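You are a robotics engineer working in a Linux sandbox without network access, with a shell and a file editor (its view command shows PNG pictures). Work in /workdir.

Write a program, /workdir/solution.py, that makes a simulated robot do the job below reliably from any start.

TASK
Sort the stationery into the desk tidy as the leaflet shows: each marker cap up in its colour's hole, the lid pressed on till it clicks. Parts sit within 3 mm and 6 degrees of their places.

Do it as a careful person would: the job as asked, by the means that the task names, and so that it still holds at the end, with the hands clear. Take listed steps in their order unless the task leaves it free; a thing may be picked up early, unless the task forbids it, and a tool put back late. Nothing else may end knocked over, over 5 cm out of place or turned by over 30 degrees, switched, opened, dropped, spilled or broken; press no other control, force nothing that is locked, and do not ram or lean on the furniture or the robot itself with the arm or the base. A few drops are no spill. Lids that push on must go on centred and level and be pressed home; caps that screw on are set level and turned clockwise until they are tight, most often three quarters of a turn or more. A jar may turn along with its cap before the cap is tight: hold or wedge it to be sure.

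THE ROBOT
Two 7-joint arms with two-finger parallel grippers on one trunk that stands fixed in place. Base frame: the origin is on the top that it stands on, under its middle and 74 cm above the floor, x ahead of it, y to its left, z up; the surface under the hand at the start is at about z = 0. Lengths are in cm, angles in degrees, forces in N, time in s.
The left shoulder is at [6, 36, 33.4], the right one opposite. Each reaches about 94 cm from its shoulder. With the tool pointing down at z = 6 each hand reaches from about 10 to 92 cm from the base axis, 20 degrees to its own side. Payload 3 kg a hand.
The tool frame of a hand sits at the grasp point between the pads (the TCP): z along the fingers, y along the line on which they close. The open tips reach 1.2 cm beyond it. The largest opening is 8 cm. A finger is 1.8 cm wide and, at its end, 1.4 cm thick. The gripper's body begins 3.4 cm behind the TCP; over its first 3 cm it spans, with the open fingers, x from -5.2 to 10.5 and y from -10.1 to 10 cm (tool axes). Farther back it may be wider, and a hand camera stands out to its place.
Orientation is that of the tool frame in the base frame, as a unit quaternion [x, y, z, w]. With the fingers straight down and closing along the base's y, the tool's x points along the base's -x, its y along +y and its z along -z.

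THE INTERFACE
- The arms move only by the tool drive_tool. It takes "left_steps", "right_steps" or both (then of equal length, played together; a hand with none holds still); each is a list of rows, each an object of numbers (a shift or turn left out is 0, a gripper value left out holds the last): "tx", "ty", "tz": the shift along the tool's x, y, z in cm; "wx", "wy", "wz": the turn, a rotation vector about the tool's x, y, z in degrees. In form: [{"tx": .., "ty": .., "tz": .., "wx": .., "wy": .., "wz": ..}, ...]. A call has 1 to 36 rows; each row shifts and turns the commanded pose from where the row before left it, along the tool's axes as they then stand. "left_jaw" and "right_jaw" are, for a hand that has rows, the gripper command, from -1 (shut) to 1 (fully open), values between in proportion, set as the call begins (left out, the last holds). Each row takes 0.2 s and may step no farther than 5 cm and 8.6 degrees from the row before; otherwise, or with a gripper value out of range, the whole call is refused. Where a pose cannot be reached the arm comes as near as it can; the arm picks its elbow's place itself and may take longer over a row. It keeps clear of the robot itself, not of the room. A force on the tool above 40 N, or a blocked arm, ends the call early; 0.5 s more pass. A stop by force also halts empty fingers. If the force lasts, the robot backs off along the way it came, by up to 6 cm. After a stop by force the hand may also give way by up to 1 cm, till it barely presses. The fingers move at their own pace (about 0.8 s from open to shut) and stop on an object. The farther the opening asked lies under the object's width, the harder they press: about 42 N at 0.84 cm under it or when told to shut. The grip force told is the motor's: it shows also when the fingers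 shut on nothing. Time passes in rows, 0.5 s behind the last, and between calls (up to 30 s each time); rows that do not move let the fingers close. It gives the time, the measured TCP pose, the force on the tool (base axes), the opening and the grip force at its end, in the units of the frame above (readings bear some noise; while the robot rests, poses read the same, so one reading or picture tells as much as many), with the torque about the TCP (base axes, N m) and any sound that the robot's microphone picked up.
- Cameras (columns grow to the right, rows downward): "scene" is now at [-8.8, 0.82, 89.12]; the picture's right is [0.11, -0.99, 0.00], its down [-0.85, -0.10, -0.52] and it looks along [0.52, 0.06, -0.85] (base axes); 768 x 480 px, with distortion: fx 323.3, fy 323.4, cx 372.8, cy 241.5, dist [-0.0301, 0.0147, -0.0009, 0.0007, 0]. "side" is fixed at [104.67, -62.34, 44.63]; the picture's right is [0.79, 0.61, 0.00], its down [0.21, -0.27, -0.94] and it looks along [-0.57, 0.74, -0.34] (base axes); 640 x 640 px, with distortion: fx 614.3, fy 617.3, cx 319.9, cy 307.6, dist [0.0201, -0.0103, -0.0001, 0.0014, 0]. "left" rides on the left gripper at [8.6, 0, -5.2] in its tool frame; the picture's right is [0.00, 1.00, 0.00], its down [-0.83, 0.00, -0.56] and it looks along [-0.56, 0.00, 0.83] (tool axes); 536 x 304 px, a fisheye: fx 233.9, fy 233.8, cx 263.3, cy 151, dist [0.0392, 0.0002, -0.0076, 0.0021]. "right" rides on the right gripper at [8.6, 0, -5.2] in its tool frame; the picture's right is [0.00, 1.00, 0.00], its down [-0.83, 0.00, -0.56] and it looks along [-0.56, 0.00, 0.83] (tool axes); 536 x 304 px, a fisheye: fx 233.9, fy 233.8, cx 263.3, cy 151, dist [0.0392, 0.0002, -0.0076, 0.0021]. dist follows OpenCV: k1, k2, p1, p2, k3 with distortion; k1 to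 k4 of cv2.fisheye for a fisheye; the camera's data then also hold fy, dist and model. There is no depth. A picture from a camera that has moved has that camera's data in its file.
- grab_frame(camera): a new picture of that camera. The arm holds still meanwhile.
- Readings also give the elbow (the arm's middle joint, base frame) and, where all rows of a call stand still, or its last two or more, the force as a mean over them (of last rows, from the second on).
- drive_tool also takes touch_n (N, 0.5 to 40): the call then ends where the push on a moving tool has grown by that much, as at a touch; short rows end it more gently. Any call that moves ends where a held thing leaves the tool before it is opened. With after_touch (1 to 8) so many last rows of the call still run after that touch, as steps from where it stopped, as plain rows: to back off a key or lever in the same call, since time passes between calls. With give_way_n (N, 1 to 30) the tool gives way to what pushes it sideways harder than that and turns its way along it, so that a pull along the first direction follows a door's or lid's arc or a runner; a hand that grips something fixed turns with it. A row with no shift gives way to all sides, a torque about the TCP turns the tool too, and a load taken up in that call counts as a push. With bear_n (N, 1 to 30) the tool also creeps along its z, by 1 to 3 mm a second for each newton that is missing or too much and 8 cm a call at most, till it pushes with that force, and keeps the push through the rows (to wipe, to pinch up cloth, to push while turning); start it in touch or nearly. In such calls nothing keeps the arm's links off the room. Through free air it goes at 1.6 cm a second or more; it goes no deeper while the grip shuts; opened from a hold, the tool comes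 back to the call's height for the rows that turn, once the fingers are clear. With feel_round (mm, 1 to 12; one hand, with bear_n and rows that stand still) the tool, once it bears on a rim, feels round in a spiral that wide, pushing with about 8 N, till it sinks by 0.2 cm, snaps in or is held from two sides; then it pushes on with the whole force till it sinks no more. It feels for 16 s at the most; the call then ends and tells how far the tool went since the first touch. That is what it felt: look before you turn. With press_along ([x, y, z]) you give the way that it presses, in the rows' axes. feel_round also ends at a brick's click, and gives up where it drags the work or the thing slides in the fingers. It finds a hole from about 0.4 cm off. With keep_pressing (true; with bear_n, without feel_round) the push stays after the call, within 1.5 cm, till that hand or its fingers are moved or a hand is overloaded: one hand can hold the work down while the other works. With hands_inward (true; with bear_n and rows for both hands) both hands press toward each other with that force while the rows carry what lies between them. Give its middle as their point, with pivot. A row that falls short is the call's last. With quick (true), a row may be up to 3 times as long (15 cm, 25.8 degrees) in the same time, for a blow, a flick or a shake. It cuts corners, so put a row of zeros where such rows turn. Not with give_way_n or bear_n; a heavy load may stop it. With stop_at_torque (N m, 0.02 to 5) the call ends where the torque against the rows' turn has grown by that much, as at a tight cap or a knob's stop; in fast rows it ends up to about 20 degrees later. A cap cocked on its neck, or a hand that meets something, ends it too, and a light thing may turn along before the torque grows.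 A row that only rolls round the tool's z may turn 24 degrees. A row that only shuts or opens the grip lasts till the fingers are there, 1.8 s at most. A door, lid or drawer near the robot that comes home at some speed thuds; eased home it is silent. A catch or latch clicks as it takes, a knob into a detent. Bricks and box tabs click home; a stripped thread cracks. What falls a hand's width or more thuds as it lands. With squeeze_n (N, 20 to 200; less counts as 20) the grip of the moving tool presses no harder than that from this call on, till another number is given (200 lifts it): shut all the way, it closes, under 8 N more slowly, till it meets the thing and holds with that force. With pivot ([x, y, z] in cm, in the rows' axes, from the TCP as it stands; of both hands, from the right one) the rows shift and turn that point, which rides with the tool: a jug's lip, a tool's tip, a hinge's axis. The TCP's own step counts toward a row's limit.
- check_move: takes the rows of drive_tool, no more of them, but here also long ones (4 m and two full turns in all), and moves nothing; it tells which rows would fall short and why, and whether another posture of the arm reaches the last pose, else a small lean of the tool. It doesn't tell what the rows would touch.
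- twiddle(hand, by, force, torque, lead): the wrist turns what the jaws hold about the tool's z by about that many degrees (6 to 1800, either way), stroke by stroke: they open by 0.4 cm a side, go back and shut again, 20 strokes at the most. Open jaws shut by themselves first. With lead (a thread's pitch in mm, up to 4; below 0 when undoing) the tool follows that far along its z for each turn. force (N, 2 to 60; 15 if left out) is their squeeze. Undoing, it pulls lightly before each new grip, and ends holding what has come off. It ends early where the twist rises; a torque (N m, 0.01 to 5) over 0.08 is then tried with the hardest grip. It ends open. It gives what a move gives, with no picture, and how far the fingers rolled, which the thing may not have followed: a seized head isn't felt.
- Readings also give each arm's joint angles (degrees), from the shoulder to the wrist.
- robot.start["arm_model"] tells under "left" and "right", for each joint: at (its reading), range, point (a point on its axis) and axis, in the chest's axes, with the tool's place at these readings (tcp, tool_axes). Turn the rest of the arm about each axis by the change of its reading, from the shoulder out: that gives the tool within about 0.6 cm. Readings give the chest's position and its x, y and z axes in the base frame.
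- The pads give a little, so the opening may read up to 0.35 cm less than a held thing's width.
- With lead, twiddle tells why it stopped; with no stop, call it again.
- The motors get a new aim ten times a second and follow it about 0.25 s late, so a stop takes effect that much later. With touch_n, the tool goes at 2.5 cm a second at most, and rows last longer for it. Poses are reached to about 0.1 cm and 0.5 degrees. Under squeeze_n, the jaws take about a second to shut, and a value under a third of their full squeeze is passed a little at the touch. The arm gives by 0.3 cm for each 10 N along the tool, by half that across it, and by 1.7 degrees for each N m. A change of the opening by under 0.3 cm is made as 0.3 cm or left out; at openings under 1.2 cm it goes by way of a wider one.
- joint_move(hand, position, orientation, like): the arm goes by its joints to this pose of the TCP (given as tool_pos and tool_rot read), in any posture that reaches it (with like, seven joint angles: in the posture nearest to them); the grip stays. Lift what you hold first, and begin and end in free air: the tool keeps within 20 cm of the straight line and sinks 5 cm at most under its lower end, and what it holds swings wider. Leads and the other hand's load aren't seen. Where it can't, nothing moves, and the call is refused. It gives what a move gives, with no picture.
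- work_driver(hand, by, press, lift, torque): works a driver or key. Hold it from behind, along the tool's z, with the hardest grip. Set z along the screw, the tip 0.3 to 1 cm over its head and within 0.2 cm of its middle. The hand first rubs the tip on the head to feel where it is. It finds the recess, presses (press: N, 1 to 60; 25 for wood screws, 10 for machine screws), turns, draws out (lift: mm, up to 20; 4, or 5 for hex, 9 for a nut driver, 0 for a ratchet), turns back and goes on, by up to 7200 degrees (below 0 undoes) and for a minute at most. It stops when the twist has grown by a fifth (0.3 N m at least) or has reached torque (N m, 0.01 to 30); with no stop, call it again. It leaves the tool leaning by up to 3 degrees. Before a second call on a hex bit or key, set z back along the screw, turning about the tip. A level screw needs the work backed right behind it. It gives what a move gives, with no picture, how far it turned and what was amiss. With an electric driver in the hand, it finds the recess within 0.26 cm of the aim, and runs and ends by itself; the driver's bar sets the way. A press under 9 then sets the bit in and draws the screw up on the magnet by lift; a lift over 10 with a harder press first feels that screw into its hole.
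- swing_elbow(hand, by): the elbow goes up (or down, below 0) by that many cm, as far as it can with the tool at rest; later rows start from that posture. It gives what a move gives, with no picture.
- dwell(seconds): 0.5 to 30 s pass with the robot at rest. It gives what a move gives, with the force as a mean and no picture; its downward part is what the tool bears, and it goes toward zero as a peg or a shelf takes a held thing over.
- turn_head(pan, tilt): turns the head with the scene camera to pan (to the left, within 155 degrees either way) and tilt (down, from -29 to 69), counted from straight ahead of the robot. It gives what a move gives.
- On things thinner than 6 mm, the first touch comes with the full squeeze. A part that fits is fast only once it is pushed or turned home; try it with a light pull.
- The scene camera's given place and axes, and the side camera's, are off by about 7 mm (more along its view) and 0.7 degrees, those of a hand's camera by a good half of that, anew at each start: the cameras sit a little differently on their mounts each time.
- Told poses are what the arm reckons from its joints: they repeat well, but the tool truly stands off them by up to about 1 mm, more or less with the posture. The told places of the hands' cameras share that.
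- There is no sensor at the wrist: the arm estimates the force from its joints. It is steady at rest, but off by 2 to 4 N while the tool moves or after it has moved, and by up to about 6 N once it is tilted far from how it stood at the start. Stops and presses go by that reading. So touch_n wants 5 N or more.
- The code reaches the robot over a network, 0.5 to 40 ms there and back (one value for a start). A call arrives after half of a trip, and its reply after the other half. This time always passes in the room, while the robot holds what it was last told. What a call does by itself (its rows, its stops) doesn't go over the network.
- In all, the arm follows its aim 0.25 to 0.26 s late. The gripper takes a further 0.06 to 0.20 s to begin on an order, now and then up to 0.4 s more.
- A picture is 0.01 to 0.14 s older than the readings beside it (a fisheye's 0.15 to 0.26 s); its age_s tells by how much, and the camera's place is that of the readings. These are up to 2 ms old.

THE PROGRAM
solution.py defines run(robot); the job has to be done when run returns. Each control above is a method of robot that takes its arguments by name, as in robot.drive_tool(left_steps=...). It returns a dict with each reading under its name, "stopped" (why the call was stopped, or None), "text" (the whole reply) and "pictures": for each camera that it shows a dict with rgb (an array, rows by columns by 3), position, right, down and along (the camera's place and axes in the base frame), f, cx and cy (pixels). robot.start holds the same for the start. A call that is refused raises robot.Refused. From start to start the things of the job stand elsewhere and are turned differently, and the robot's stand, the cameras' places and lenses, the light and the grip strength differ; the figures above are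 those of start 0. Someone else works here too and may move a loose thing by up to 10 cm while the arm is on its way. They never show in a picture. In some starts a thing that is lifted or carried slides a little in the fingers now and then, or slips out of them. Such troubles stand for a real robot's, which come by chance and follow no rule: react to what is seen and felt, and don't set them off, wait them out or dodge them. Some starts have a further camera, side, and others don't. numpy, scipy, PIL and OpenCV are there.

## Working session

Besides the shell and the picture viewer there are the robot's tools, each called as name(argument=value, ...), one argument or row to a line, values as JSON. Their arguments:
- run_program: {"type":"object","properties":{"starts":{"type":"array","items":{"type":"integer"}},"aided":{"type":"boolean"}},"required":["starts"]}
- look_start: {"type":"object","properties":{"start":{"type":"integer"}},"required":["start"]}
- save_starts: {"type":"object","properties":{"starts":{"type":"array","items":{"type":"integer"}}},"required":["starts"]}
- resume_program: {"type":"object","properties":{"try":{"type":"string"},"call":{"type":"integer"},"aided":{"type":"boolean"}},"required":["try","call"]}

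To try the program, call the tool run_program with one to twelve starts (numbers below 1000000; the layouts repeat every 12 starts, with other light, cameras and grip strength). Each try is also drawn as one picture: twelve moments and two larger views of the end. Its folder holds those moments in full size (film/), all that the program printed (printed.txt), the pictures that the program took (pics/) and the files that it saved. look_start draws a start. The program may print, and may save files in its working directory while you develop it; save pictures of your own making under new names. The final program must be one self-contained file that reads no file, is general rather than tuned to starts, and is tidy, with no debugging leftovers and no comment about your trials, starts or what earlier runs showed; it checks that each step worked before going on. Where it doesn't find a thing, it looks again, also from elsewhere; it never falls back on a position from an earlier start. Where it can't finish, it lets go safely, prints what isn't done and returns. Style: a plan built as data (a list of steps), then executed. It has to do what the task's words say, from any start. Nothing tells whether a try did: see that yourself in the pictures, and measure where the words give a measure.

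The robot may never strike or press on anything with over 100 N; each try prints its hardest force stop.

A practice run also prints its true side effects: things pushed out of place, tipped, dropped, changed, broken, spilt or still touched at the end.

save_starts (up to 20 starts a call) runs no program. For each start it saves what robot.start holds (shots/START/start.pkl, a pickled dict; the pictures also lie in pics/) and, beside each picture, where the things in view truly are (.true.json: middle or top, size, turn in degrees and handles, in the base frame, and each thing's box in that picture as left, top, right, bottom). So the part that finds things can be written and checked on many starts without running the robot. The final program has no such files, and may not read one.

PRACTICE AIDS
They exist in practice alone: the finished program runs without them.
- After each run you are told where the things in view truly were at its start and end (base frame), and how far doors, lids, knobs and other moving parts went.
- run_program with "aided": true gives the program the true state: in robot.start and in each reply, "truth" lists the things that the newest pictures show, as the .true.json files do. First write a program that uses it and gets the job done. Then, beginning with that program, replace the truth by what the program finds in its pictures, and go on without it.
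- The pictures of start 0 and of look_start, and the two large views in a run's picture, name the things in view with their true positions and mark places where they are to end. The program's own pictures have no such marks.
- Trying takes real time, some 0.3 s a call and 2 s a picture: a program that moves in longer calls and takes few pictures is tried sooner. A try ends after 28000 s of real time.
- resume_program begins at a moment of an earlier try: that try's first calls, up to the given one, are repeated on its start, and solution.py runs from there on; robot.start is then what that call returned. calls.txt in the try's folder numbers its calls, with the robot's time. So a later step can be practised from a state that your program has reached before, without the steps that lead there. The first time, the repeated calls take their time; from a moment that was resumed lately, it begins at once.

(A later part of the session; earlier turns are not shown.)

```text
truly, at the start (base frame, cm): bamboo base middle [46.5, 11.8, 1.8], turned 90.0 degrees; mesh pot middle [34.9, -19.2, 5.4], turned 107.0 degrees; marker grid middle [54.5, -13.7, 3.1], turned 170.0 degrees; red flipchart marker middle [62.8, -6.9, 1.7], turned 96.0 degrees; black flipchart marker middle [62.7, -0.6, 1.7], turned -94.0 degrees; green flipchart marker middle [62.6, 5.1, 1.7], turned 83.0 degrees; blue flipchart marker middle [62.6, 10.9, 1.7], turned 94.0 degrees; frosted case middle [46.0, 36.8, 3.2], turned -178.0 degrees; divider middle [48.0, -26.7, 3.4], turned 90.0 degrees; memo block middle [63.5, 18.8, 1.8], turned 81.0 degrees; divider middle [48.0, -22.7, 3.4], turned 90.0 degrees; memo block middle [64.5, 28.3, 1.8], turned 104.0 degrees; big pink clip middle [65.0, -16.2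, 1.4], turned 160.0 degrees; big green clip middle [64.5, 39.9, 1.4], turned 25.0 degrees; frosted lid middle [46.0, 50.0, 2.3], turned -180.0 degrees; slotted block middle [48.0, -24.7, 1.7], turned 90.0 degrees
truly, at the end (base frame, cm): bamboo base middle [46.5, 11.8, 1.8], turned 90.0 degrees; mesh pot middle [34.9, -19.2, 5.4], turned 107.0 degrees; marker grid middle [54.5, -13.7, 3.1], turned 170.0 degrees; red flipchart marker middle [62.8, -6.9, 1.7], turned 96.0 degrees; black flipchart marker middle [62.7, -0.6, 1.7], turned -94.0 degrees; green flipchart marker middle [62.6, 5.1, 1.7], turned 83.0 degrees; blue flipchart marker middle [62.6, 10.9, 1.7], turned 94.0 degrees; frosted case middle [46.0, 36.8, 3.2], turned -178.0 degrees; divider middle [48.0, -26.7, 3.4], turned 90.0 degrees; memo block middle [63.5, 18.8, 1.8], turned 81.0 degrees; divider middle [48.0, -22.7, 3.4], turned 90.0 degrees; memo block middle [64.5, 28.3, 1.8], turned 104.0 degrees; big pink clip middle [65.0, -16.2, 1.4], turned 160.0 degrees; big green clip middle [64.5, 39.9, 1.4], turned 25.0 degrees; frosted lid middle [46.0, 50.0, 2.3], turned -180.0 degrees
left [-21.55 -44.42  -6.4  144.91  -4.55  79.37   4.71] 0.2 [0.04 0.35] 1.5 None
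right [  9.69  18.83   3.9  107.09   6.38  87.33  11.55] 0.5 [0.04 0.12] 3.3 None
   pic 
right [19.97 28.24  8.06 93.34 11.48 89.21 24.8 ] 2.2 [0.04 0.14] 1.9 None
   pic 
right [30.21 45.1  10.26 66.4  13.56 95.93 37.4 ] 1.2 [0.06 0.14] 1.5 None
   pic 
right [ 31.12  10.36  11.25 130.05  -3.15  39.82  44.6 ] 1.7 [0.11 0.34] 2.5 None
   pic 
right [ 40.9   33.84   7.21  96.07 -22.27  76.39 -26.9 ] 2.1 [0.07 0.14] 2.4 None
   pic 
right [  28.79   14.8    10.62  127.09  -18.88   33.16 -115.7 ] 3.1 [0.05 0.16] 3.7 None
   pic 
right [ 35.37  18.64   3.64 120.07  13.31  38.83  98.57] 0.7 [0.05 0.26] 5.7 None
   pic 
right [-21.55 -44.41  -6.4  144.9   -4.56  79.36   4.71] 0.3 [0.05 0.38] 3.0 None
left [ -7.55  18.15  -4.21 108.08  -5.34  87.22 -10.09] 0.5 [0.05 0.26] 25.1 None
   pic 
left [  1.61  16.26   0.34 110.7    1.01  87.03   1.6 ] 2.0 [0.04 0.4 ] 1.2 None
   pic 
left [ 11.    19.62   4.47 105.97   7.19  87.44  13.2 ] 0.6 [0.15 0.26] 1.8 None
   pic 
left [  9.96  -8.64   4.44 154.3    1.18  34.33  13.37] 0.3 [0.04 0.34] 2.8 None
   pic 
left [ 19.31  10.95   5.28 133.3  -32.69  56.48 -37.05] 3.9 [0.04 0.43] 2.0 None
   pic 
left [   9.07   -1.84    2.9   151.56  -10.05   21.3  -148.95] 2.2 [0.04 0.17] 3.4 None
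   pic 
left [  9.6    2.53   3.93 142.11  16.13  37.62  70.52] 1.6 [0.05 0.14] 5.9 None
   pic 
left [-21.55 -44.42  -6.4  144.91  -4.55  79.37   4.71] 0.3 [0.04 0.3 ] 2.3 None

start 124: the program ran to its end; ended at 47 s after 32 calls; force stops 0; side effects: none; picture: runs/009_start124/film.png
truly, at the start (base frame, cm): bamboo base middle [46.5, 11.8, 1.8], turned 90.0 degrees; mesh pot middle [40.3, -14.1, 5.4], turned -163.0 degrees; marker grid middle [54.5, -13.7, 3.1], turned 170.0 degrees; red flipchart marker middle [62.8, -6.9, 1.7], turned 96.0 degrees; black flipchart marker middle [62.7, -0.7, 1.7], turned -94.0 degrees; green flipchart marker middle [62.6, 5.1, 1.7], turned 83.0 degrees; blue flipchart marker middle [62.6, 10.8, 1.7], turned 94.0 degrees; frosted case middle [46.0, 36.8, 3.2], turned -178.0 degrees; divider middle [48.0, -26.7, 3.4], turned 90.0 degrees; memo block middle [67.2, 19.2, 1.8], turned -91.0 degrees; divider middle [48.0, -22.7, 3.4], turned 90.0 degrees; memo block middle [64.5, 28.3, 1.8], turned 104.0 degrees; big pink clip middle [65.0, -16.2, 1.4], turned 160.0 degrees; big green clip middle [64.5, 39.8, 1.4], turned 25.0 degrees; frosted lid middle [46.0, 50.0, 2.3], turned 180.0 degrees; slotted block middle [48.0, -24.7, 1.7], turned 90.0 degrees
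truly, at the end (base frame, cm): bamboo base middle [46.5, 11.8, 1.8], turned 90.0 degrees; mesh pot middle [40.3, -14.1, 5.4], turned -163.0 degrees; marker grid middle [54.5, -13.7, 3.1], turned 170.0 degrees; red flipchart marker middle [62.8, -6.9, 1.7], turned 96.0 degrees; black flipchart marker middle [62.7, -0.7, 1.7], turned -94.0 degrees; green flipchart marker middle [62.6, 5.1, 1.7], turned 83.0 degrees; blue flipchart marker middle [62.6, 10.8, 1.7], turned 94.0 degrees; frosted case middle [46.0, 36.8, 3.2], turned -178.0 degrees; divider middle [48.0, -26.7, 3.4], turned 90.0 degrees; memo block middle [67.2, 19.2, 1.8], turned -91.0 degrees; divider middle [48.0, -22.7, 3.4], turned 90.0 degrees; memo block middle [64.5, 28.3, 1.8], turned 104.0 degrees; big pink clip middle [65.0, -16.2, 1.4], turned 160.0 degrees; big green clip middle [64.5, 39.8, 1.4], turned 25.0 degrees; frosted lid middle [46.0, 50.0, 2.3], turned 180.0 degrees
left [-21.54 -44.42  -6.4  144.89  -4.55  79.37   4.72] 0.3 [0.04 0.23] 1.9 None
right [  9.69  18.82   3.91 107.08   6.4   87.33  11.55] 1.9 [0.04 0.12] 3.4 None
   pic 
right [19.97 28.23  8.07 93.33 11.5  89.22 24.81] 0.1 [0.13 0.03] 1.9 None
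   pic 
right [30.21 45.09 10.26 66.4  13.58 95.94 37.41] 1.4 [0.09 0.12] 1.5 None
   pic 
right [ 31.12  10.36  11.26 130.05  -3.13  39.82  44.6 ] 1.2 [0.03 0.  ] 3.4 None
   pic 
right [ 40.9   33.81   7.22  96.09 -22.26  76.39 -26.9 ] 0.8 [0.07 0.14] 2.4 None
   pic 
right [  28.78   14.78   10.62  127.11  -18.87   33.15 -115.72] 1.0 [0.06 0.3 ] 2.9 None
   pic 
right [ 35.37  18.64   3.65 120.07  13.32  38.83  98.57] 2.1 [0.02 0.22] 5.9 None
   pic 
right [-21.53 -44.42  -6.4  144.9   -4.55  79.37   4.72] 0.2 [0.08 0.21] 2.9 None
left [ -7.54  18.15  -4.21 108.07  -5.34  87.22 -10.08] 0.3 [0.02 0.12] 25.0 None
   pic 
left [  1.62  16.26   0.34 110.68   1.    87.03   1.61] 1.7 [0.15 0.24] 1.8 None
   pic 
left [ 11.01  19.62   4.47 105.95   7.19  87.44  13.21] 0.7 [0.08 0.39] 1.0 None
   pic 
left [  9.96  -8.63   4.45 154.28   1.18  34.33  13.38] 0.2 [0.15 0.16] 2.2 None
   pic 
left [ 19.31  10.94   5.28 133.3  -32.69  56.48 -37.04] 4.0 [0.06 0.25] 2.7 None
   pic 
left [   9.06   -1.85    2.89  151.57  -10.04   21.28 -148.98] 1.8 [0.04 0.22] 3.5 None
   pic 
left [  9.59   2.54   3.93 142.09  16.13  37.61  70.51] 1.2 [0.02 0.37] 5.9 None
   pic 
left [-21.54 -44.42  -6.4  144.89  -4.55  79.37   4.72] 0.3 [0.09 0.37] 2.5 None

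start 125: the program ran to its end; ended at 46 s after 32 calls; force stops 0; side effects: none; picture: runs/009_start125/film.png
truly, at the start (base frame, cm): bamboo base middle [46.5, 11.8, 1.8], turned 90.0 degrees; mesh pot middle [42.5, -13.2, 5.4], turned 98.0 degrees; marker grid middle [54.5, -13.7, 3.1], turned 170.0 degrees; red flipchart marker middle [62.8, -6.9, 1.7], turned 96.0 degrees; black flipchart marker middle [62.7, -0.6, 1.7], turned -94.0 degrees; green flipchart marker middle [62.6, 5.1, 1.7], turned 83.0 degrees; blue flipchart marker middle [62.6, 10.9, 1.7], turned 94.0 degrees; frosted case middle [46.0, 36.8, 3.2], turned -178.0 degrees; divider middle [48.0, -26.7, 3.4], turned 90.0 degrees; memo block middle [64.5, 24.1, 1.8], turned -74.0 degrees; divider middle [48.0, -22.7, 3.4], turned 90.0 degrees; memo block middle [65.2, 32.1, 1.8], turned 101.0 degrees; big pink clip middle [65.0, -16.2, 1.4], turned 160.0 degrees; big green clip middle [68.7, 42.3, 1.2], turned 75.0 degrees; frosted lid middle [46.0, 50.0, 2.3], turned -180.0 degrees; slotted block middle [48.0, -24.7, 1.7], turned 90.0 degrees
truly, at the end (base frame, cm): bamboo base middle [46.5, 11.8, 1.8], turned 90.0 degrees; mesh pot middle [42.5, -13.2, 5.4], turned 98.0 degrees; marker grid middle [54.5, -13.7, 3.1], turned 170.0 degrees; red flipchart marker middle [62.8, -6.9, 1.7], turned 96.0 degrees; black flipchart marker middle [62.7, -0.6, 1.7], turned -94.0 degrees; green flipchart marker middle [62.6, 5.1, 1.7], turned 83.0 degrees; blue flipchart marker middle [62.6, 10.9, 1.7], turned 94.0 degrees; frosted case middle [46.0, 36.8, 3.2], turned -178.0 degrees; divider middle [48.0, -26.7, 3.4], turned 90.0 degrees; memo block middle [64.5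, 24.1, 1.8], turned -74.0 degrees; divider middle [48.0, -22.7, 3.4], turned 90.0 degrees; memo block middle [65.2, 32.1, 1.8], turned 101.0 degrees; big pink clip middle [65.0, -16.2, 1.4], turned 160.0 degrees; big green clip middle [68.7, 42.3, 1.2], turned 75.0 degrees; frosted lid middle [46.0, 50.0, 2.3], turned -180.0 degrees
left [-21.53 -44.41  -6.39 144.91  -4.56  79.36   4.72] 0.3 [0.06 0.16] 1.5 None
right [  9.69  18.83   3.9  107.09   6.39  87.33  11.55] 1.4 [0.05 0.27] 3.0 None
   pic 
right [19.97 28.24  8.06 93.33 11.49 89.22 24.8 ] 0.4 [0.07 0.17] 2.0 None
   pic 
right [30.21 45.12 10.25 66.37 13.57 95.95 37.4 ] 1.8 [0.07 0.26] 1.5 None
   pic 
right [ 31.12  10.36  11.26 130.06  -3.14  39.82  44.6 ] 0.9 [0.05 0.32] 3.3 None
   pic 
right [ 40.89  33.82   7.21  96.1  -22.27  76.39 -26.9 ] 0.9 [0.05 0.15] 2.4 None
   pic 
right [  28.77   14.79   10.61  127.11  -18.87   33.15 -115.74] 2.7 [0.06 0.08] 2.9 None
   pic 
right [ 35.36  18.65   3.64 120.05  13.31  38.85  98.56] 1.5 [0.05 0.28] 5.8 None
   pic 
right [-21.54 -44.41  -6.4  144.91  -4.56  79.36   4.72] 0.3 [0.08 0.26] 2.9 None
left [ -7.54  18.15  -4.21 108.07  -5.34  87.22 -10.08] 0.3 [0.03 0.22] 24.8 None
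   pic 
left [  1.62  16.27   0.34 110.69   1.    87.03   1.61] 1.2 [0.13 0.14] 1.8 None
   pic 
left [ 11.01  19.63   4.47 105.96   7.19  87.44  13.21] 0.2 [0.08 0.18] 1.0 None
   pic 
left [  9.97  -8.62   4.45 154.29   1.17  34.32  13.39] 1.0 [0.08 0.2 ] 2.9 None
   pic 
left [ 19.31  10.95   5.28 133.31 -32.7   56.48 -37.03] 3.1 [0.08 0.32] 1.9 None
   pic 
left [   9.07   -1.84    2.89  151.57  -10.06   21.29 -148.95] 5.8 [0.09 0.08] 3.5 None
   pic 
left [  9.6    2.55   3.93 142.1   16.12  37.61  70.52] 4.4 [0.07 0.26] 5.9 None
   pic 
left [-21.53 -44.41  -6.39 144.91  -4.56  79.36   4.72] 0.2 [0.06 0.17] 2.3 None

start 126: the program ran to its end; ended at 47 s after 32 calls; force stops 0; side effects: none; picture: runs/009_start126/film.png
truly, at the start (base frame, cm): bamboo base middle [46.5, 11.8, 1.8], turned 90.0 degrees; mesh pot middle [42.5, -13.2, 5.4], turned 98.0 degrees; marker grid middle [54.5, -13.7, 3.1], turned 170.0 degrees; red flipchart marker middle [62.8, -6.9, 1.7], turned 96.0 degrees; black flipchart marker middle [62.7, -0.6, 1.7], turned -94.0 degrees; green flipchart marker middle [62.6, 5.1, 1.7], turned 83.0 degrees; blue flipchart marker middle [62.6, 10.9, 1.7], turned 94.0 degrees; frosted case middle [46.0, 36.8, 3.2], turned -178.0 degrees; divider middle [48.0, -26.7, 3.4], turned 90.0 degrees; memo block middle [65.7, 20.4, 1.8], turned 87.0 degrees; divider middle [48.0, -22.7, 3.4], turned 90.0 degrees; memo block middle [64.5, 28.3, 1.8], turned 104.0 degrees; big pink clip middle [65.0, -16.2, 1.4], turned 160.0 degrees; big green clip middle [64.5, 39.9, 1.4], turned 25.0 degrees; frosted lid middle [46.0, 50.0, 2.3], turned -180.0 degrees; slotted block middle [48.0, -24.7, 1.7], turned 90.0 degrees
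truly, at the end (base frame, cm): bamboo base middle [46.5, 11.8, 1.8], turned 90.0 degrees; mesh pot middle [42.5, -13.2, 5.4], turned 98.0 degrees; marker grid middle [54.5, -13.7, 3.1], turned 170.0 degrees; red flipchart marker middle [62.8, -6.9, 1.7], turned 96.0 degrees; black flipchart marker middle [62.7, -0.6, 1.7], turned -94.0 degrees; green flipchart marker middle [62.6, 5.1, 1.7], turned 83.0 degrees; blue flipchart marker middle [62.6, 10.9, 1.7], turned 94.0 degrees; frosted case middle [46.0, 36.8, 3.2], turned -178.0 degrees; divider middle [48.0, -26.7, 3.4], turned 90.0 degrees; memo block middle [65.7, 20.4, 1.8], turned 87.0 degrees; divider middle [48.0, -22.7, 3.4], turned 90.0 degrees; memo block middle [64.5, 28.3, 1.8], turned 104.0 degrees; big pink clip middle [65.0, -16.2, 1.4], turned 160.0 degrees; big green clip middle [64.5, 39.9, 1.4], turned 25.0 degrees; frosted lid middle [46.0, 50.0, 2.3], turned -180.0 degrees
left [-21.54 -44.4   -6.4  144.9   -4.54  79.35   4.72] 0.3 [0.01 0.34] 2.0 None
right [  9.69  18.84   3.9  107.08   6.39  87.33  11.55] 0.3 [0.05 0.18] 3.6 None
   pic 
right [19.97 28.24  8.06 93.33 11.49 89.22 24.8 ] 1.9 [0.09 0.25] 1.9 None
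   pic 
right [30.21 45.11 10.25 66.38 13.57 95.94 37.4 ] 0.9 [0.06 0.31] 1.5 None
   pic 
right [ 31.12  10.37  11.25 130.05  -3.14  39.83  44.6 ] 1.2 [0.08 0.16] 2.5 None
   pic 
right [ 40.9   33.82   7.21  96.08 -22.26  76.4  -26.9 ] 0.6 [0.04 0.28] 3.2 None
   pic 
right [  28.78   14.78   10.62  127.11  -18.87   33.16 -115.72] 2.0 [0.07 0.12] 2.8 None
   pic 
right [ 35.35  18.64   3.64 120.07  13.32  38.84  98.56] 1.1 [0.08 0.21] 5.8 None
   pic 
right [-21.54 -44.4   -6.4  144.9   -4.55  79.37   4.72] 0.3 [0.05 0.26] 3.1 None
left [ -7.55  18.16  -4.21 108.06  -5.33  87.21 -10.08] 0.3 [0.03 0.14] 24.9 None
   pic 
left [  1.61  16.28   0.34 110.68   1.01  87.03   1.61] 1.7 [0.14 0.12] 1.7 None
   pic 
left [ 11.    19.64   4.47 105.94   7.19  87.44  13.21] 0.3 [0.15 0.12] 1.8 None
   pic 
left [  9.96  -8.62   4.44 154.28   1.18  34.32  13.38] 0.6 [0.01 0.26] 2.8 None
   pic 
left [ 19.31  10.95   5.28 133.3  -32.69  56.47 -37.03] 3.5 [0.06 0.39] 1.9 None
   pic 
left [   9.06   -1.84    2.89  151.56  -10.04   21.29 -148.97] 6.1 [0.05 0.18] 3.4 None
   pic 
left [  9.59   2.56   3.93 142.08  16.13  37.61  70.51] 4.6 [0.06 0.29] 5.9 None
   pic 
left [-21.54 -44.4   -6.4  144.9   -4.54  79.35   4.72] 0.3 [0.03 0.32] 2.3 None

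start 127: the program ran to its end; ended at 48 s after 32 calls; force stops 0; side effects: none; picture: runs/009_start127/film.png
truly, at the start (base frame, cm): bamboo base middle [45.0, 15.3, 1.8], turned -103.0 degrees; mesh pot middle [42.5, -8.2, 5.4], turned 98.0 degrees; marker grid middle [54.5, -8.7, 3.1], turned 170.0 degrees; red flipchart marker middle [62.8, -1.9, 1.7], turned 96.0 degrees; black flipchart marker middle [62.7, 4.3, 1.7], turned -94.0 degrees; green flipchart marker middle [62.6, 10.1, 1.7], turned 83.0 degrees; blue flipchart marker middle [62.6, 15.8, 1.7], turned 94.0 degrees; frosted case middle [46.0, 41.8, 3.2], turned -178.0 degrees; divider middle [48.0, -21.7, 3.4], turned 90.0 degrees; memo block middle [67.7, 23.6, 1.8], turned -3.0 degrees; divider middle [48.0, -17.7, 3.4], turned 90.0 degrees; memo block middle [69.2, 34.1, 1.8], turned -172.0 degrees; big pink clip middle [65.0, -11.2, 1.4], turned 160.0 degrees; big green clip middle [64.5, 44.8, 1.4], turned 25.0 degrees; frosted lid middle [46.0, 55.0, 2.3], turned 180.0 degrees; stationery board middle [52.5, 17.8, 0.5], turned 90.0 degrees
truly, at the end (base frame, cm): bamboo base middle [45.0, 15.3, 1.8], turned -103.0 degrees; mesh pot middle [42.5, -8.2, 5.4], turned 98.0 degrees; marker grid middle [54.5, -8.7, 3.1], turned 170.0 degrees; red flipchart marker middle [62.8, -1.9, 1.7], turned 96.0 degrees; black flipchart marker middle [62.7, 4.3, 1.7], turned -94.0 degrees; green flipchart marker middle [62.6, 10.1, 1.7], turned 83.0 degrees; blue flipchart marker middle [62.6, 15.8, 1.7], turned 94.0 degrees; frosted case middle [46.0, 41.8, 3.2], turned -178.0 degrees; divider middle [48.0, -21.7, 3.4], turned 90.0 degrees; memo block middle [67.7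, 23.6, 1.8], turned -3.0 degrees; divider middle [48.0, -17.7, 3.4], turned 90.0 degrees; memo block middle [69.2, 34.1, 1.8], turned -172.0 degrees; big pink clip middle [65.0, -11.2, 1.4], turned 160.0 degrees; big green clip middle [64.5, 44.8, 1.4], turned 25.0 degrees; frosted lid middle [46.0, 55.0, 2.3], turned 180.0 degrees
left [-21.54 -44.42  -6.4  144.91  -4.55  79.37   4.71] 6.2 [2.87 2.82] 2.8 stopped (left hand): the arm was blocked (upper arm on something outside); the commanded pose is now the measured one
right [  9.68  18.84   3.9  107.08   6.39  87.33  11.55] 1.4 [0.12 0.08] 4.1 None
   pic 
right [19.97 28.24  8.06 93.33 11.48 89.22 24.8 ] 0.4 [0.05 0.14] 1.9 None
   pic 
right [30.21 45.11 10.25 66.38 13.56 95.94 37.4 ] 1.8 [0.1  0.24] 1.6 None
   pic 
right [ 31.11  10.37  11.25 130.06  -3.14  39.81  44.6 ] 0.6 [0.05 0.34] 3.3 None
   pic 
right [ 40.9   33.84   7.21  96.07 -22.27  76.39 -26.9 ] 0.7 [0.09 0.36] 2.5 None
   pic 
right [  28.78   14.8    10.62  127.11  -18.88   33.15 -115.7 ] 2.0 [0.04 0.12] 3.0 None
   pic 
right [ 35.36  18.64   3.64 120.09  13.32  38.83  98.57] 1.3 [0.06 0.17] 5.8 None
   pic 
right [-21.55 -44.4   -6.41 144.9   -4.55  79.35   4.71] 0.2 [0.07 0.33] 3.0 None
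left [ -7.55  18.15  -4.21 108.07  -5.34  87.22 -10.09] 0.9 [0.04 0.14] 24.8 None
   pic 
left [  1.61  16.26   0.34 110.69   1.01  87.04   1.6 ] 0.6 [0.07 0.12] 1.8 None
   pic 
left [ 11.01  19.63   4.47 105.95   7.19  87.45  13.2 ] 2.5 [0.04 0.12] 1.2 None
   pic 
left [  9.96  -8.63   4.45 154.3    1.18  34.33  13.38] 1.6 [0.04 0.26] 3.0 None
   pic 
left [ 19.3   10.95   5.28 133.3  -32.69  56.48 -37.05] 0.2 [0.06 0.21] 1.9 None
   pic 
left [   9.05   -1.82    2.89  151.54  -10.05   21.3  -148.97] 2.7 [0.05 0.21] 3.5 None
   pic 
left [  9.6    2.55   3.93 142.09  16.12  37.61  70.53] 2.0 [0.08 0.06] 6.0 None
   pic 
left [-21.54 -44.42  -6.4  144.91  -4.55  79.37   4.71] 6.7 [3.33 2.58] 3.1 stopped (left hand): the arm was blocked (upper arm on something outside); the commanded pose is now the measured one

start 128: the program ran to its end; ended at 45 s after 32 calls; force stops 0; side effects: none; picture: runs/009_start128/film.png
truly, at the start (base frame, cm): bamboo base middle [46.5, 11.8, 1.8], turned 90.0 degrees; mesh pot middle [42.5, -13.2, 5.4], turned 98.0 degrees; marker grid middle [54.5, -13.7, 3.1], turned 170.0 degrees; red flipchart marker middle [62.8, -6.9, 1.7], turned 96.0 degrees; black flipchart marker middle [62.7, -0.6, 1.7], turned -94.0 degrees; green flipchart marker middle [62.6, 5.1, 1.7], turned 83.0 degrees; blue flipchart marker middle [62.6, 10.9, 1.7], turned 94.0 degrees; frosted case middle [46.0, 36.8, 3.2], turned -178.0 degrees; divider middle [48.0, -26.7, 3.4], turned 90.0 degrees; memo block middle [68.1, 19.0, 1.8], turned -7.0 degrees; divider middle [48.0, -22.7, 3.4], turned 90.0 degrees; memo block middle [59.8, 24.0, 1.8], turned -163.0 degrees; big pink clip middle [65.0, -16.2, 1.4], turned 160.0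 degrees; big green clip middle [64.5, 39.9, 1.4], turned 25.0 degrees; frosted lid middle [36.0, 50.5, 2.3], turned 179.0 degrees; slotted block middle [48.0, -24.7, 1.7], turned 90.0 degrees
truly, at the end (base frame, cm): bamboo base middle [46.5, 11.8, 1.8], turned 90.0 degrees; mesh pot middle [42.5, -13.2, 5.4], turned 98.0 degrees; marker grid middle [54.5, -13.7, 3.1], turned 170.0 degrees; red flipchart marker middle [62.8, -6.9, 1.7], turned 96.0 degrees; black flipchart marker middle [62.7, -0.6, 1.7], turned -94.0 degrees; green flipchart marker middle [62.6, 5.1, 1.7], turned 83.0 degrees; blue flipchart marker middle [62.6, 10.9, 1.7], turned 94.0 degrees; frosted case middle [46.0, 36.8, 3.2], turned -178.0 degrees; divider middle [48.0, -26.7, 3.4], turned 90.0 degrees; memo block middle [68.1, 19.0, 1.8], turned -7.0 degrees; divider middle [48.0, -22.7, 3.4], turned 90.0 degrees; memo block middle [59.8, 24.0, 1.8], turned -163.0 degrees; big pink clip middle [65.0, -16.2, 1.4], turned 160.0 degrees; big green clip middle [64.5, 39.9, 1.4], turned 25.0 degrees; frosted lid middle [36.0, 50.5, 2.3], turned 179.0 degrees
left [-21.54 -44.42  -6.4  144.91  -4.55  79.37   4.73] 0.2 [0.05 0.15] 1.6 None
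right [  9.69  18.83   3.9  107.07   6.39  87.34  11.55] 1.1 [0.08 0.12] 3.0 None
   pic 
right [19.97 28.24  8.06 93.32 11.49 89.23 24.81] 0.4 [0.1  0.21] 1.9 None
   pic 
right [30.21 45.11 10.25 66.36 13.57 95.95 37.4 ] 1.8 [0.06 0.29] 1.5 None
   pic 
right [ 31.12  10.36  11.26 130.04  -3.14  39.83  44.61] 0.9 [0.07 0.16] 2.5 None
   pic 
right [ 40.9   33.82   7.21  96.07 -22.26  76.4  -26.9 ] 0.8 [0.04 0.28] 3.2 None
   pic 
right [  28.78   14.78   10.62  127.11  -18.87   33.16 -115.71] 2.4 [0.03 0.17] 2.9 None
   pic 
right [ 35.36  18.63   3.64 120.07  13.31  38.84  98.57] 1.1 [0.04 0.06] 5.8 None
   pic 
right [-21.54 -44.41  -6.4  144.89  -4.55  79.37   4.72] 0.2 [0.03 0.17] 2.9 None
left [ -7.55  18.14  -4.21 108.08  -5.34  87.22 -10.08] 0.2 [0.05 0.22] 24.6 None
   pic 
left [  1.61  16.25   0.34 110.69   1.01  87.04   1.61] 1.5 [0.12 0.24] 1.8 None
   pic 
left [ 11.    19.62   4.47 105.96   7.19  87.44  13.21] 0.3 [0.06 0.27] 1.0 None
   pic 
left [  9.96  -8.62   4.45 154.29   1.18  34.32  13.39] 0.7 [0.05 0.2 ] 2.8 None
   pic 
left [ 19.29  10.94   5.27 133.31 -32.69  56.48 -37.04] 3.4 [0.08 0.17] 2.0 None
   pic 
left [   9.04   -1.82    2.89  151.54  -10.04   21.29 -148.98] 5.9 [0.08 0.3 ] 3.4 None
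   pic 
left [  9.59   2.57   3.93 142.08  16.13  37.61  70.53] 4.6 [0.08 0.08] 5.9 None
   pic 
left [-21.54 -44.42  -6.4  144.91  -4.55  79.37   4.73] 0.2 [0.06 0.29] 2.3 None

start 129: the program ran to its end; ended at 46 s after 32 calls; force stops 0; side effects: none; picture: runs/009_start129/film.png
truly, at the start (base frame, cm): bamboo base middle [46.5, 11.8, 1.8], turned 90.0 degrees; mesh pot middle [37.1, -14.5, 5.4], turned 21.0 degrees; marker grid middle [54.5, -13.7, 3.1], turned 170.0 degrees; red flipchart marker middle [62.8, -6.9, 1.7], turned 96.0 degrees; black flipchart marker middle [62.7, -0.7, 1.7], turned -94.0 degrees; green flipchart marker middle [62.6, 5.1, 1.7], turned 83.0 degrees; blue flipchart marker middle [62.6, 10.8, 1.7], turned 94.0 degrees; frosted case middle [46.0, 36.8, 3.2], turned -178.0 degrees; divider middle [48.0, -26.7, 3.4], turned 90.0 degrees; memo block middle [56.8, 26.4, 1.8], turned -177.0 degrees; divider middle [48.0, -22.7, 3.4], turned 90.0 degrees; memo block middle [69.5, 27.6, 1.8], turned 166.0 degrees; big pink clip middle [65.0, -16.2, 1.4], turned 160.0 degrees; big green clip middle [64.5, 39.8, 1.4], turned 25.0 degrees; frosted lid middle [46.0, 50.0, 2.3], turned 180.0 degrees; slotted block middle [48.0, -24.7, 1.7], turned 90.0 degrees
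truly, at the end (base frame, cm): bamboo base middle [46.5, 11.8, 1.8], turned 90.0 degrees; mesh pot middle [37.1, -14.5, 5.4], turned 21.0 degrees; marker grid middle [54.5, -13.7, 3.1], turned 170.0 degrees; red flipchart marker middle [62.8, -6.9, 1.7], turned 96.0 degrees; black flipchart marker middle [62.7, -0.7, 1.7], turned -94.0 degrees; green flipchart marker middle [62.6, 5.1, 1.7], turned 83.0 degrees; blue flipchart marker middle [62.6, 10.8, 1.7], turned 94.0 degrees; frosted case middle [46.0, 36.8, 3.2], turned -178.0 degrees; divider middle [48.0, -26.7, 3.4], turned 90.0 degrees; memo block middle [56.8, 26.4, 1.8], turned -177.0 degrees; divider middle [48.0, -22.7, 3.4], turned 90.0 degrees; memo block middle [69.5, 27.6, 1.8], turned 166.0 degrees; big pink clip middle [65.0, -16.2, 1.4], turned 160.0 degrees; big green clip middle [64.5, 39.8, 1.4], turned 25.0 degrees; frosted lid middle [46.0, 50.0, 2.3], turned 180.0 degrees
left [-21.55 -44.41  -6.4  144.91  -4.55  79.36   4.71] 0.3 [0.05 0.21] 2.2 None
right [  9.68  18.83   3.9  107.1    6.39  87.32  11.55] 0.4 [0.04 0.31] 3.9 None
   pic 
right [19.96 28.24  8.06 93.34 11.48 89.21 24.81] 1.3 [0.11 0.31] 1.9 None
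   pic 
right [30.2  45.09 10.25 66.41 13.56 95.93 37.41] 0.5 [0.03 0.31] 2.2 None
   pic 
right [ 31.12  10.37  11.25 130.06  -3.15  39.82  44.61] 1.8 [0.04 0.26] 2.5 None
   pic 
right [ 40.89  33.83   7.21  96.09 -22.27  76.39 -26.89] 1.2 [0.04 0.15] 2.4 None
   pic 
right [  28.78   14.8    10.61  127.1   -18.87   33.16 -115.71] 3.2 [0.06 0.25] 2.9 None
   pic 
right [ 35.37  18.65   3.63 120.07  13.31  38.84  98.57] 1.6 [0.05 0.23] 5.7 None
   pic 
right [-21.55 -44.4   -6.4  144.9   -4.55  79.36   4.72] 0.2 [0.08 0.19] 3.0 None
left [ -7.56  18.15  -4.21 108.07  -5.34  87.21 -10.08] 0.3 [0.09 0.12] 24.7 None
   pic 
left [  1.61  16.26   0.33 110.69   1.01  87.03   1.61] 1.7 [0.05 0.13] 1.8 None
   pic 
left [ 11.    19.62   4.47 105.96   7.19  87.44  13.21] 0.3 [0.06 0.45] 1.0 None
   pic 
left [  9.95  -8.61   4.45 154.28   1.18  34.31  13.38] 0.9 [0.06 0.28] 2.8 None
   pic 
left [ 19.3   10.96   5.27 133.28 -32.69  56.47 -37.04] 3.3 [0.06 0.15] 2.1 None
   pic 
left [   9.06   -1.82    2.9   151.55  -10.05   21.28 -148.94] 5.8 [0.08 0.4 ] 3.4 None
   pic 
left [  9.59   2.55   3.93 142.1   16.14  37.6   70.52] 4.6 [0.09 0.29] 5.9 None
   pic 
left [-21.55 -44.41  -6.4  144.91  -4.55  79.36   4.71] 0.2 [0.05 0.19] 2.3 None

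start 130: the program ran to its end; ended at 46 s after 32 calls; force stops 0; side effects: none; picture: runs/009_start130/film.png
truly, at the start (base frame, cm): bamboo base middle [46.5, 11.8, 1.8], turned 90.0 degrees; mesh pot middle [33.4, -16.0, 5.3], turned 157.0 degrees; marker grid middle [54.5, -13.7, 3.1], turned 170.0 degrees; red flipchart marker middle [62.8, -6.9, 1.7], turned 96.0 degrees; black flipchart marker middle [62.7, -0.6, 1.7], turned -94.0 degrees; green flipchart marker middle [62.6, 5.1, 1.7], turned 83.0 degrees; blue flipchart marker middle [62.6, 10.9, 1.7], turned 94.0 degrees; frosted case middle [46.0, 36.8, 3.2], turned -178.0 degrees; divider middle [48.0, -26.7, 3.4], turned 90.0 degrees; memo block middle [63.5, 18.8, 1.8], turned 81.0 degrees; divider middle [48.0, -22.7, 3.4], turned 90.0 degrees; memo block middle [66.5, 28.1, 1.8], turned 76.0 degrees; big pink clip middle [65.0, -16.2, 1.4], turned 160.0 degrees; big green clip middle [64.5, 39.9, 1.4], turned 25.0 degrees; frosted lid middle [46.0, 50.0, 2.3], turned -180.0 degrees; slotted block middle [48.0, -24.7, 1.7], turned 90.0 degrees
truly, at the end (base frame, cm): bamboo base middle [46.5, 11.8, 1.8], turned 90.0 degrees; mesh pot middle [33.4, -16.0, 5.3], turned 157.0 degrees; marker grid middle [54.5, -13.7, 3.1], turned 170.0 degrees; red flipchart marker middle [62.8, -6.9, 1.7], turned 96.0 degrees; black flipchart marker middle [62.7, -0.6, 1.7], turned -94.0 degrees; green flipchart marker middle [62.6, 5.1, 1.7], turned 83.0 degrees; blue flipchart marker middle [62.6, 10.9, 1.7], turned 94.0 degrees; frosted case middle [46.0, 36.8, 3.2], turned -178.0 degrees; divider middle [48.0, -26.7, 3.4], turned 90.0 degrees; memo block middle [63.5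, 18.8, 1.8], turned 81.0 degrees; divider middle [48.0, -22.7, 3.4], turned 90.0 degrees; memo block middle [66.5, 28.1, 1.8], turned 76.0 degrees; big pink clip middle [65.0, -16.2, 1.4], turned 160.0 degrees; big green clip middle [64.5, 39.9, 1.4], turned 25.0 degrees; frosted lid middle [46.0, 50.0, 2.3], turned -180.0 degrees
left [-21.54 -44.41  -6.4  144.91  -4.56  79.36   4.72] 0.4 [0.05 0.15] 2.0 None
right [  9.69  18.82   3.9  107.08   6.39  87.34  11.55] 1.0 [0.02 0.06] 3.5 None
   pic 
right [19.97 28.23  8.06 93.32 11.48 89.23 24.81] 0.3 [0.1  0.17] 1.9 None
   pic 
right [30.21 45.1  10.25 66.38 13.57 95.95 37.4 ] 1.6 [0.08 0.17] 1.5 None
   pic 
right [ 31.12  10.35  11.26 130.05  -3.14  39.83  44.6 ] 0.9 [0.03 0.26] 3.3 None
   pic 
right [ 40.9   33.81   7.21  96.08 -22.27  76.39 -26.9 ] 1.2 [0.09 0.3 ] 2.4 None
   pic 
right [  28.78   14.77   10.62  127.12  -18.87   33.16 -115.72] 1.7 [0.07 0.21] 2.8 None
   pic 
right [ 35.36  18.63   3.65 120.07  13.31  38.84  98.57] 1.7 [0.07 0.24] 5.8 None
   pic 
right [-21.54 -44.42  -6.4  144.9   -4.56  79.38   4.72] 0.4 [0.06 0.29] 3.0 None
left [ -7.55  18.15  -4.21 108.08  -5.34  87.21 -10.08] 0.3 [0.01 0.03] 24.7 None
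   pic 
left [  1.61  16.26   0.34 110.69   1.01  87.03   1.61] 1.7 [0.16 0.13] 1.7 None
   pic 
left [ 11.01  19.63   4.47 105.96   7.19  87.43  13.21] 0.4 [0.05 0.16] 1.2 None
   pic 
left [  9.96  -8.61   4.45 154.29   1.18  34.31  13.39] 0.3 [0.03 0.23] 2.9 None
   pic 
left [ 19.3   10.95   5.28 133.3  -32.7   56.47 -37.04] 3.7 [0.06 0.34] 2.0 None
   pic 
left [   9.04   -1.81    2.89  151.54  -10.05   21.28 -148.98] 6.1 [0.09 0.23] 3.4 None
   pic 
left [  9.6    2.57   3.93 142.08  16.13  37.6   70.52] 4.9 [0.07 0.32] 6.0 None
   pic 
left [-21.54 -44.41  -6.4  144.91  -4.56  79.36   4.72] 0.4 [0.03 0.26] 2.2 None

start 131: the program ran to its end; ended at 45 s after 32 calls; force stops 0; side effects: none; picture: runs/009_start131/film.png
truly, at the start (base frame, cm): bamboo base middle [41.5, 11.8, 1.8], turned 90.0 degrees; mesh pot middle [35.1, -12.1, 5.4], turned -59.0 degrees; marker grid middle [49.5, -13.7, 3.1], turned 170.0 degrees; red flipchart marker middle [57.8, -6.9, 1.7], turned 96.0 degrees; black flipchart marker middle [57.7, -0.7, 1.7], turned -94.0 degrees; green flipchart marker middle [57.6, 5.1, 1.7], turned 83.0 degrees; blue flipchart marker middle [57.6, 10.8, 1.7], turned 94.0 degrees; frosted case middle [41.0, 36.8, 3.2], turned -178.0 degrees; divider middle [43.0, -26.7, 3.4], turned 90.0 degrees; memo block middle [58.5, 18.8, 1.8], turned 81.0 degrees; divider middle [43.0, -22.7, 3.4], turned 90.0 degrees; memo block middle [63.4, 29.2, 1.8], turned -107.0 degrees; big pink clip middle [60.0, -16.2, 1.4], turned 160.0 degrees; big green clip middle [59.5, 39.8, 1.4], turned 25.0 degrees; frosted lid middle [41.0, 50.0, 2.3], turned 180.0 degrees; slotted block middle [43.0, -24.7, 1.7], turned 90.0 degrees
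truly, at the end (base frame, cm): bamboo base middle [41.5, 11.8, 1.8], turned 90.0 degrees; mesh pot middle [35.1, -12.1, 5.4], turned -59.0 degrees; marker grid middle [49.5, -13.7, 3.1], turned 170.0 degrees; red flipchart marker middle [57.8, -6.9, 1.7], turned 96.0 degrees; black flipchart marker middle [57.7, -0.7, 1.7], turned -94.0 degrees; green flipchart marker middle [57.6, 5.1, 1.7], turned 83.0 degrees; blue flipchart marker middle [57.6, 10.8, 1.7], turned 94.0 degrees; frosted case middle [41.0, 36.8, 3.2], turned -178.0 degrees; divider middle [43.0, -26.7, 3.4], turned 90.0 degrees; memo block middle [58.5, 18.8, 1.8], turned 81.0 degrees; divider middle [43.0, -22.7, 3.4], turned 90.0 degrees; memo block middle [63.4, 29.2, 1.8], turned -107.0 degrees; big pink clip middle [60.0, -16.2, 1.4], turned 160.0 degrees; big green clip middle [59.5, 39.8, 1.4], turned 25.0 degrees; frosted lid middle [41.0, 50.0, 2.3], turned 180.0 degrees
left [-21.53 -44.39  -6.4  144.89  -4.55  79.35   4.72] 0.2 [0.03 0.16] 2.3 None
right [  9.69  18.84   3.9  107.08   6.38  87.34  11.56] 1.0 [0.02 0.21] 3.8 None
   pic 
right [19.97 28.25  8.06 93.32 11.48 89.22 24.81] 0.3 [0.06 0.31] 1.3 None
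   pic 
right [30.21 45.12 10.25 66.36 13.56 95.95 37.41] 1.6 [0.02 0.29] 1.5 None
   pic 
right [ 31.11  10.37  11.25 130.05  -3.15  39.82  44.61] 1.4 [0.06 0.28] 2.6 None
   pic 
right [ 40.9   33.83   7.21  96.09 -22.27  76.39 -26.88] 0.5 [0.03 0.28] 2.4 None
   pic 
right [  28.77   14.78   10.61  127.13  -18.88   33.15 -115.7 ] 2.3 [0.06 0.06] 2.9 None
   pic 
right [ 35.35  18.64   3.64 120.07  13.31  38.84  98.57] 1.3 [0.07 0.3 ] 5.8 None
   pic 
right [-21.54 -44.4   -6.4  144.9   -4.55  79.36   4.73] 0.4 [0.07 0.26] 2.9 None
left [ -7.55  18.16  -4.21 108.07  -5.34  87.21 -10.07] 0.4 [0.08 0.24] 23.4 None
   pic 
left [  1.62  16.28   0.34 110.68   1.    87.03   1.61] 1.9 [0.03 0.21] 1.2 None
   pic 
left [ 11.01  19.64   4.47 105.94   7.19  87.44  13.21] 0.2 [0.13 0.21] 1.8 None
   pic 
left [  9.97  -8.61   4.44 154.28   1.17  34.32  13.39] 0.6 [0.06 0.28] 2.9 None
   pic 
left [ 19.31  10.95   5.28 133.31 -32.69  56.47 -37.03] 3.4 [0.05 0.28] 1.9 None
   pic 
left [   9.05   -1.84    2.88  151.57  -10.05   21.28 -148.97] 6.1 [0.08 0.15] 3.5 None
   pic 
left [  9.59   2.56   3.92 142.08  16.12  37.61  70.52] 4.6 [0.04 0.23] 5.9 None
   pic 
left [-21.53 -44.39  -6.4  144.89  -4.55  79.35   4.72] 0.2 [0.04 0.17] 2.3 None
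```

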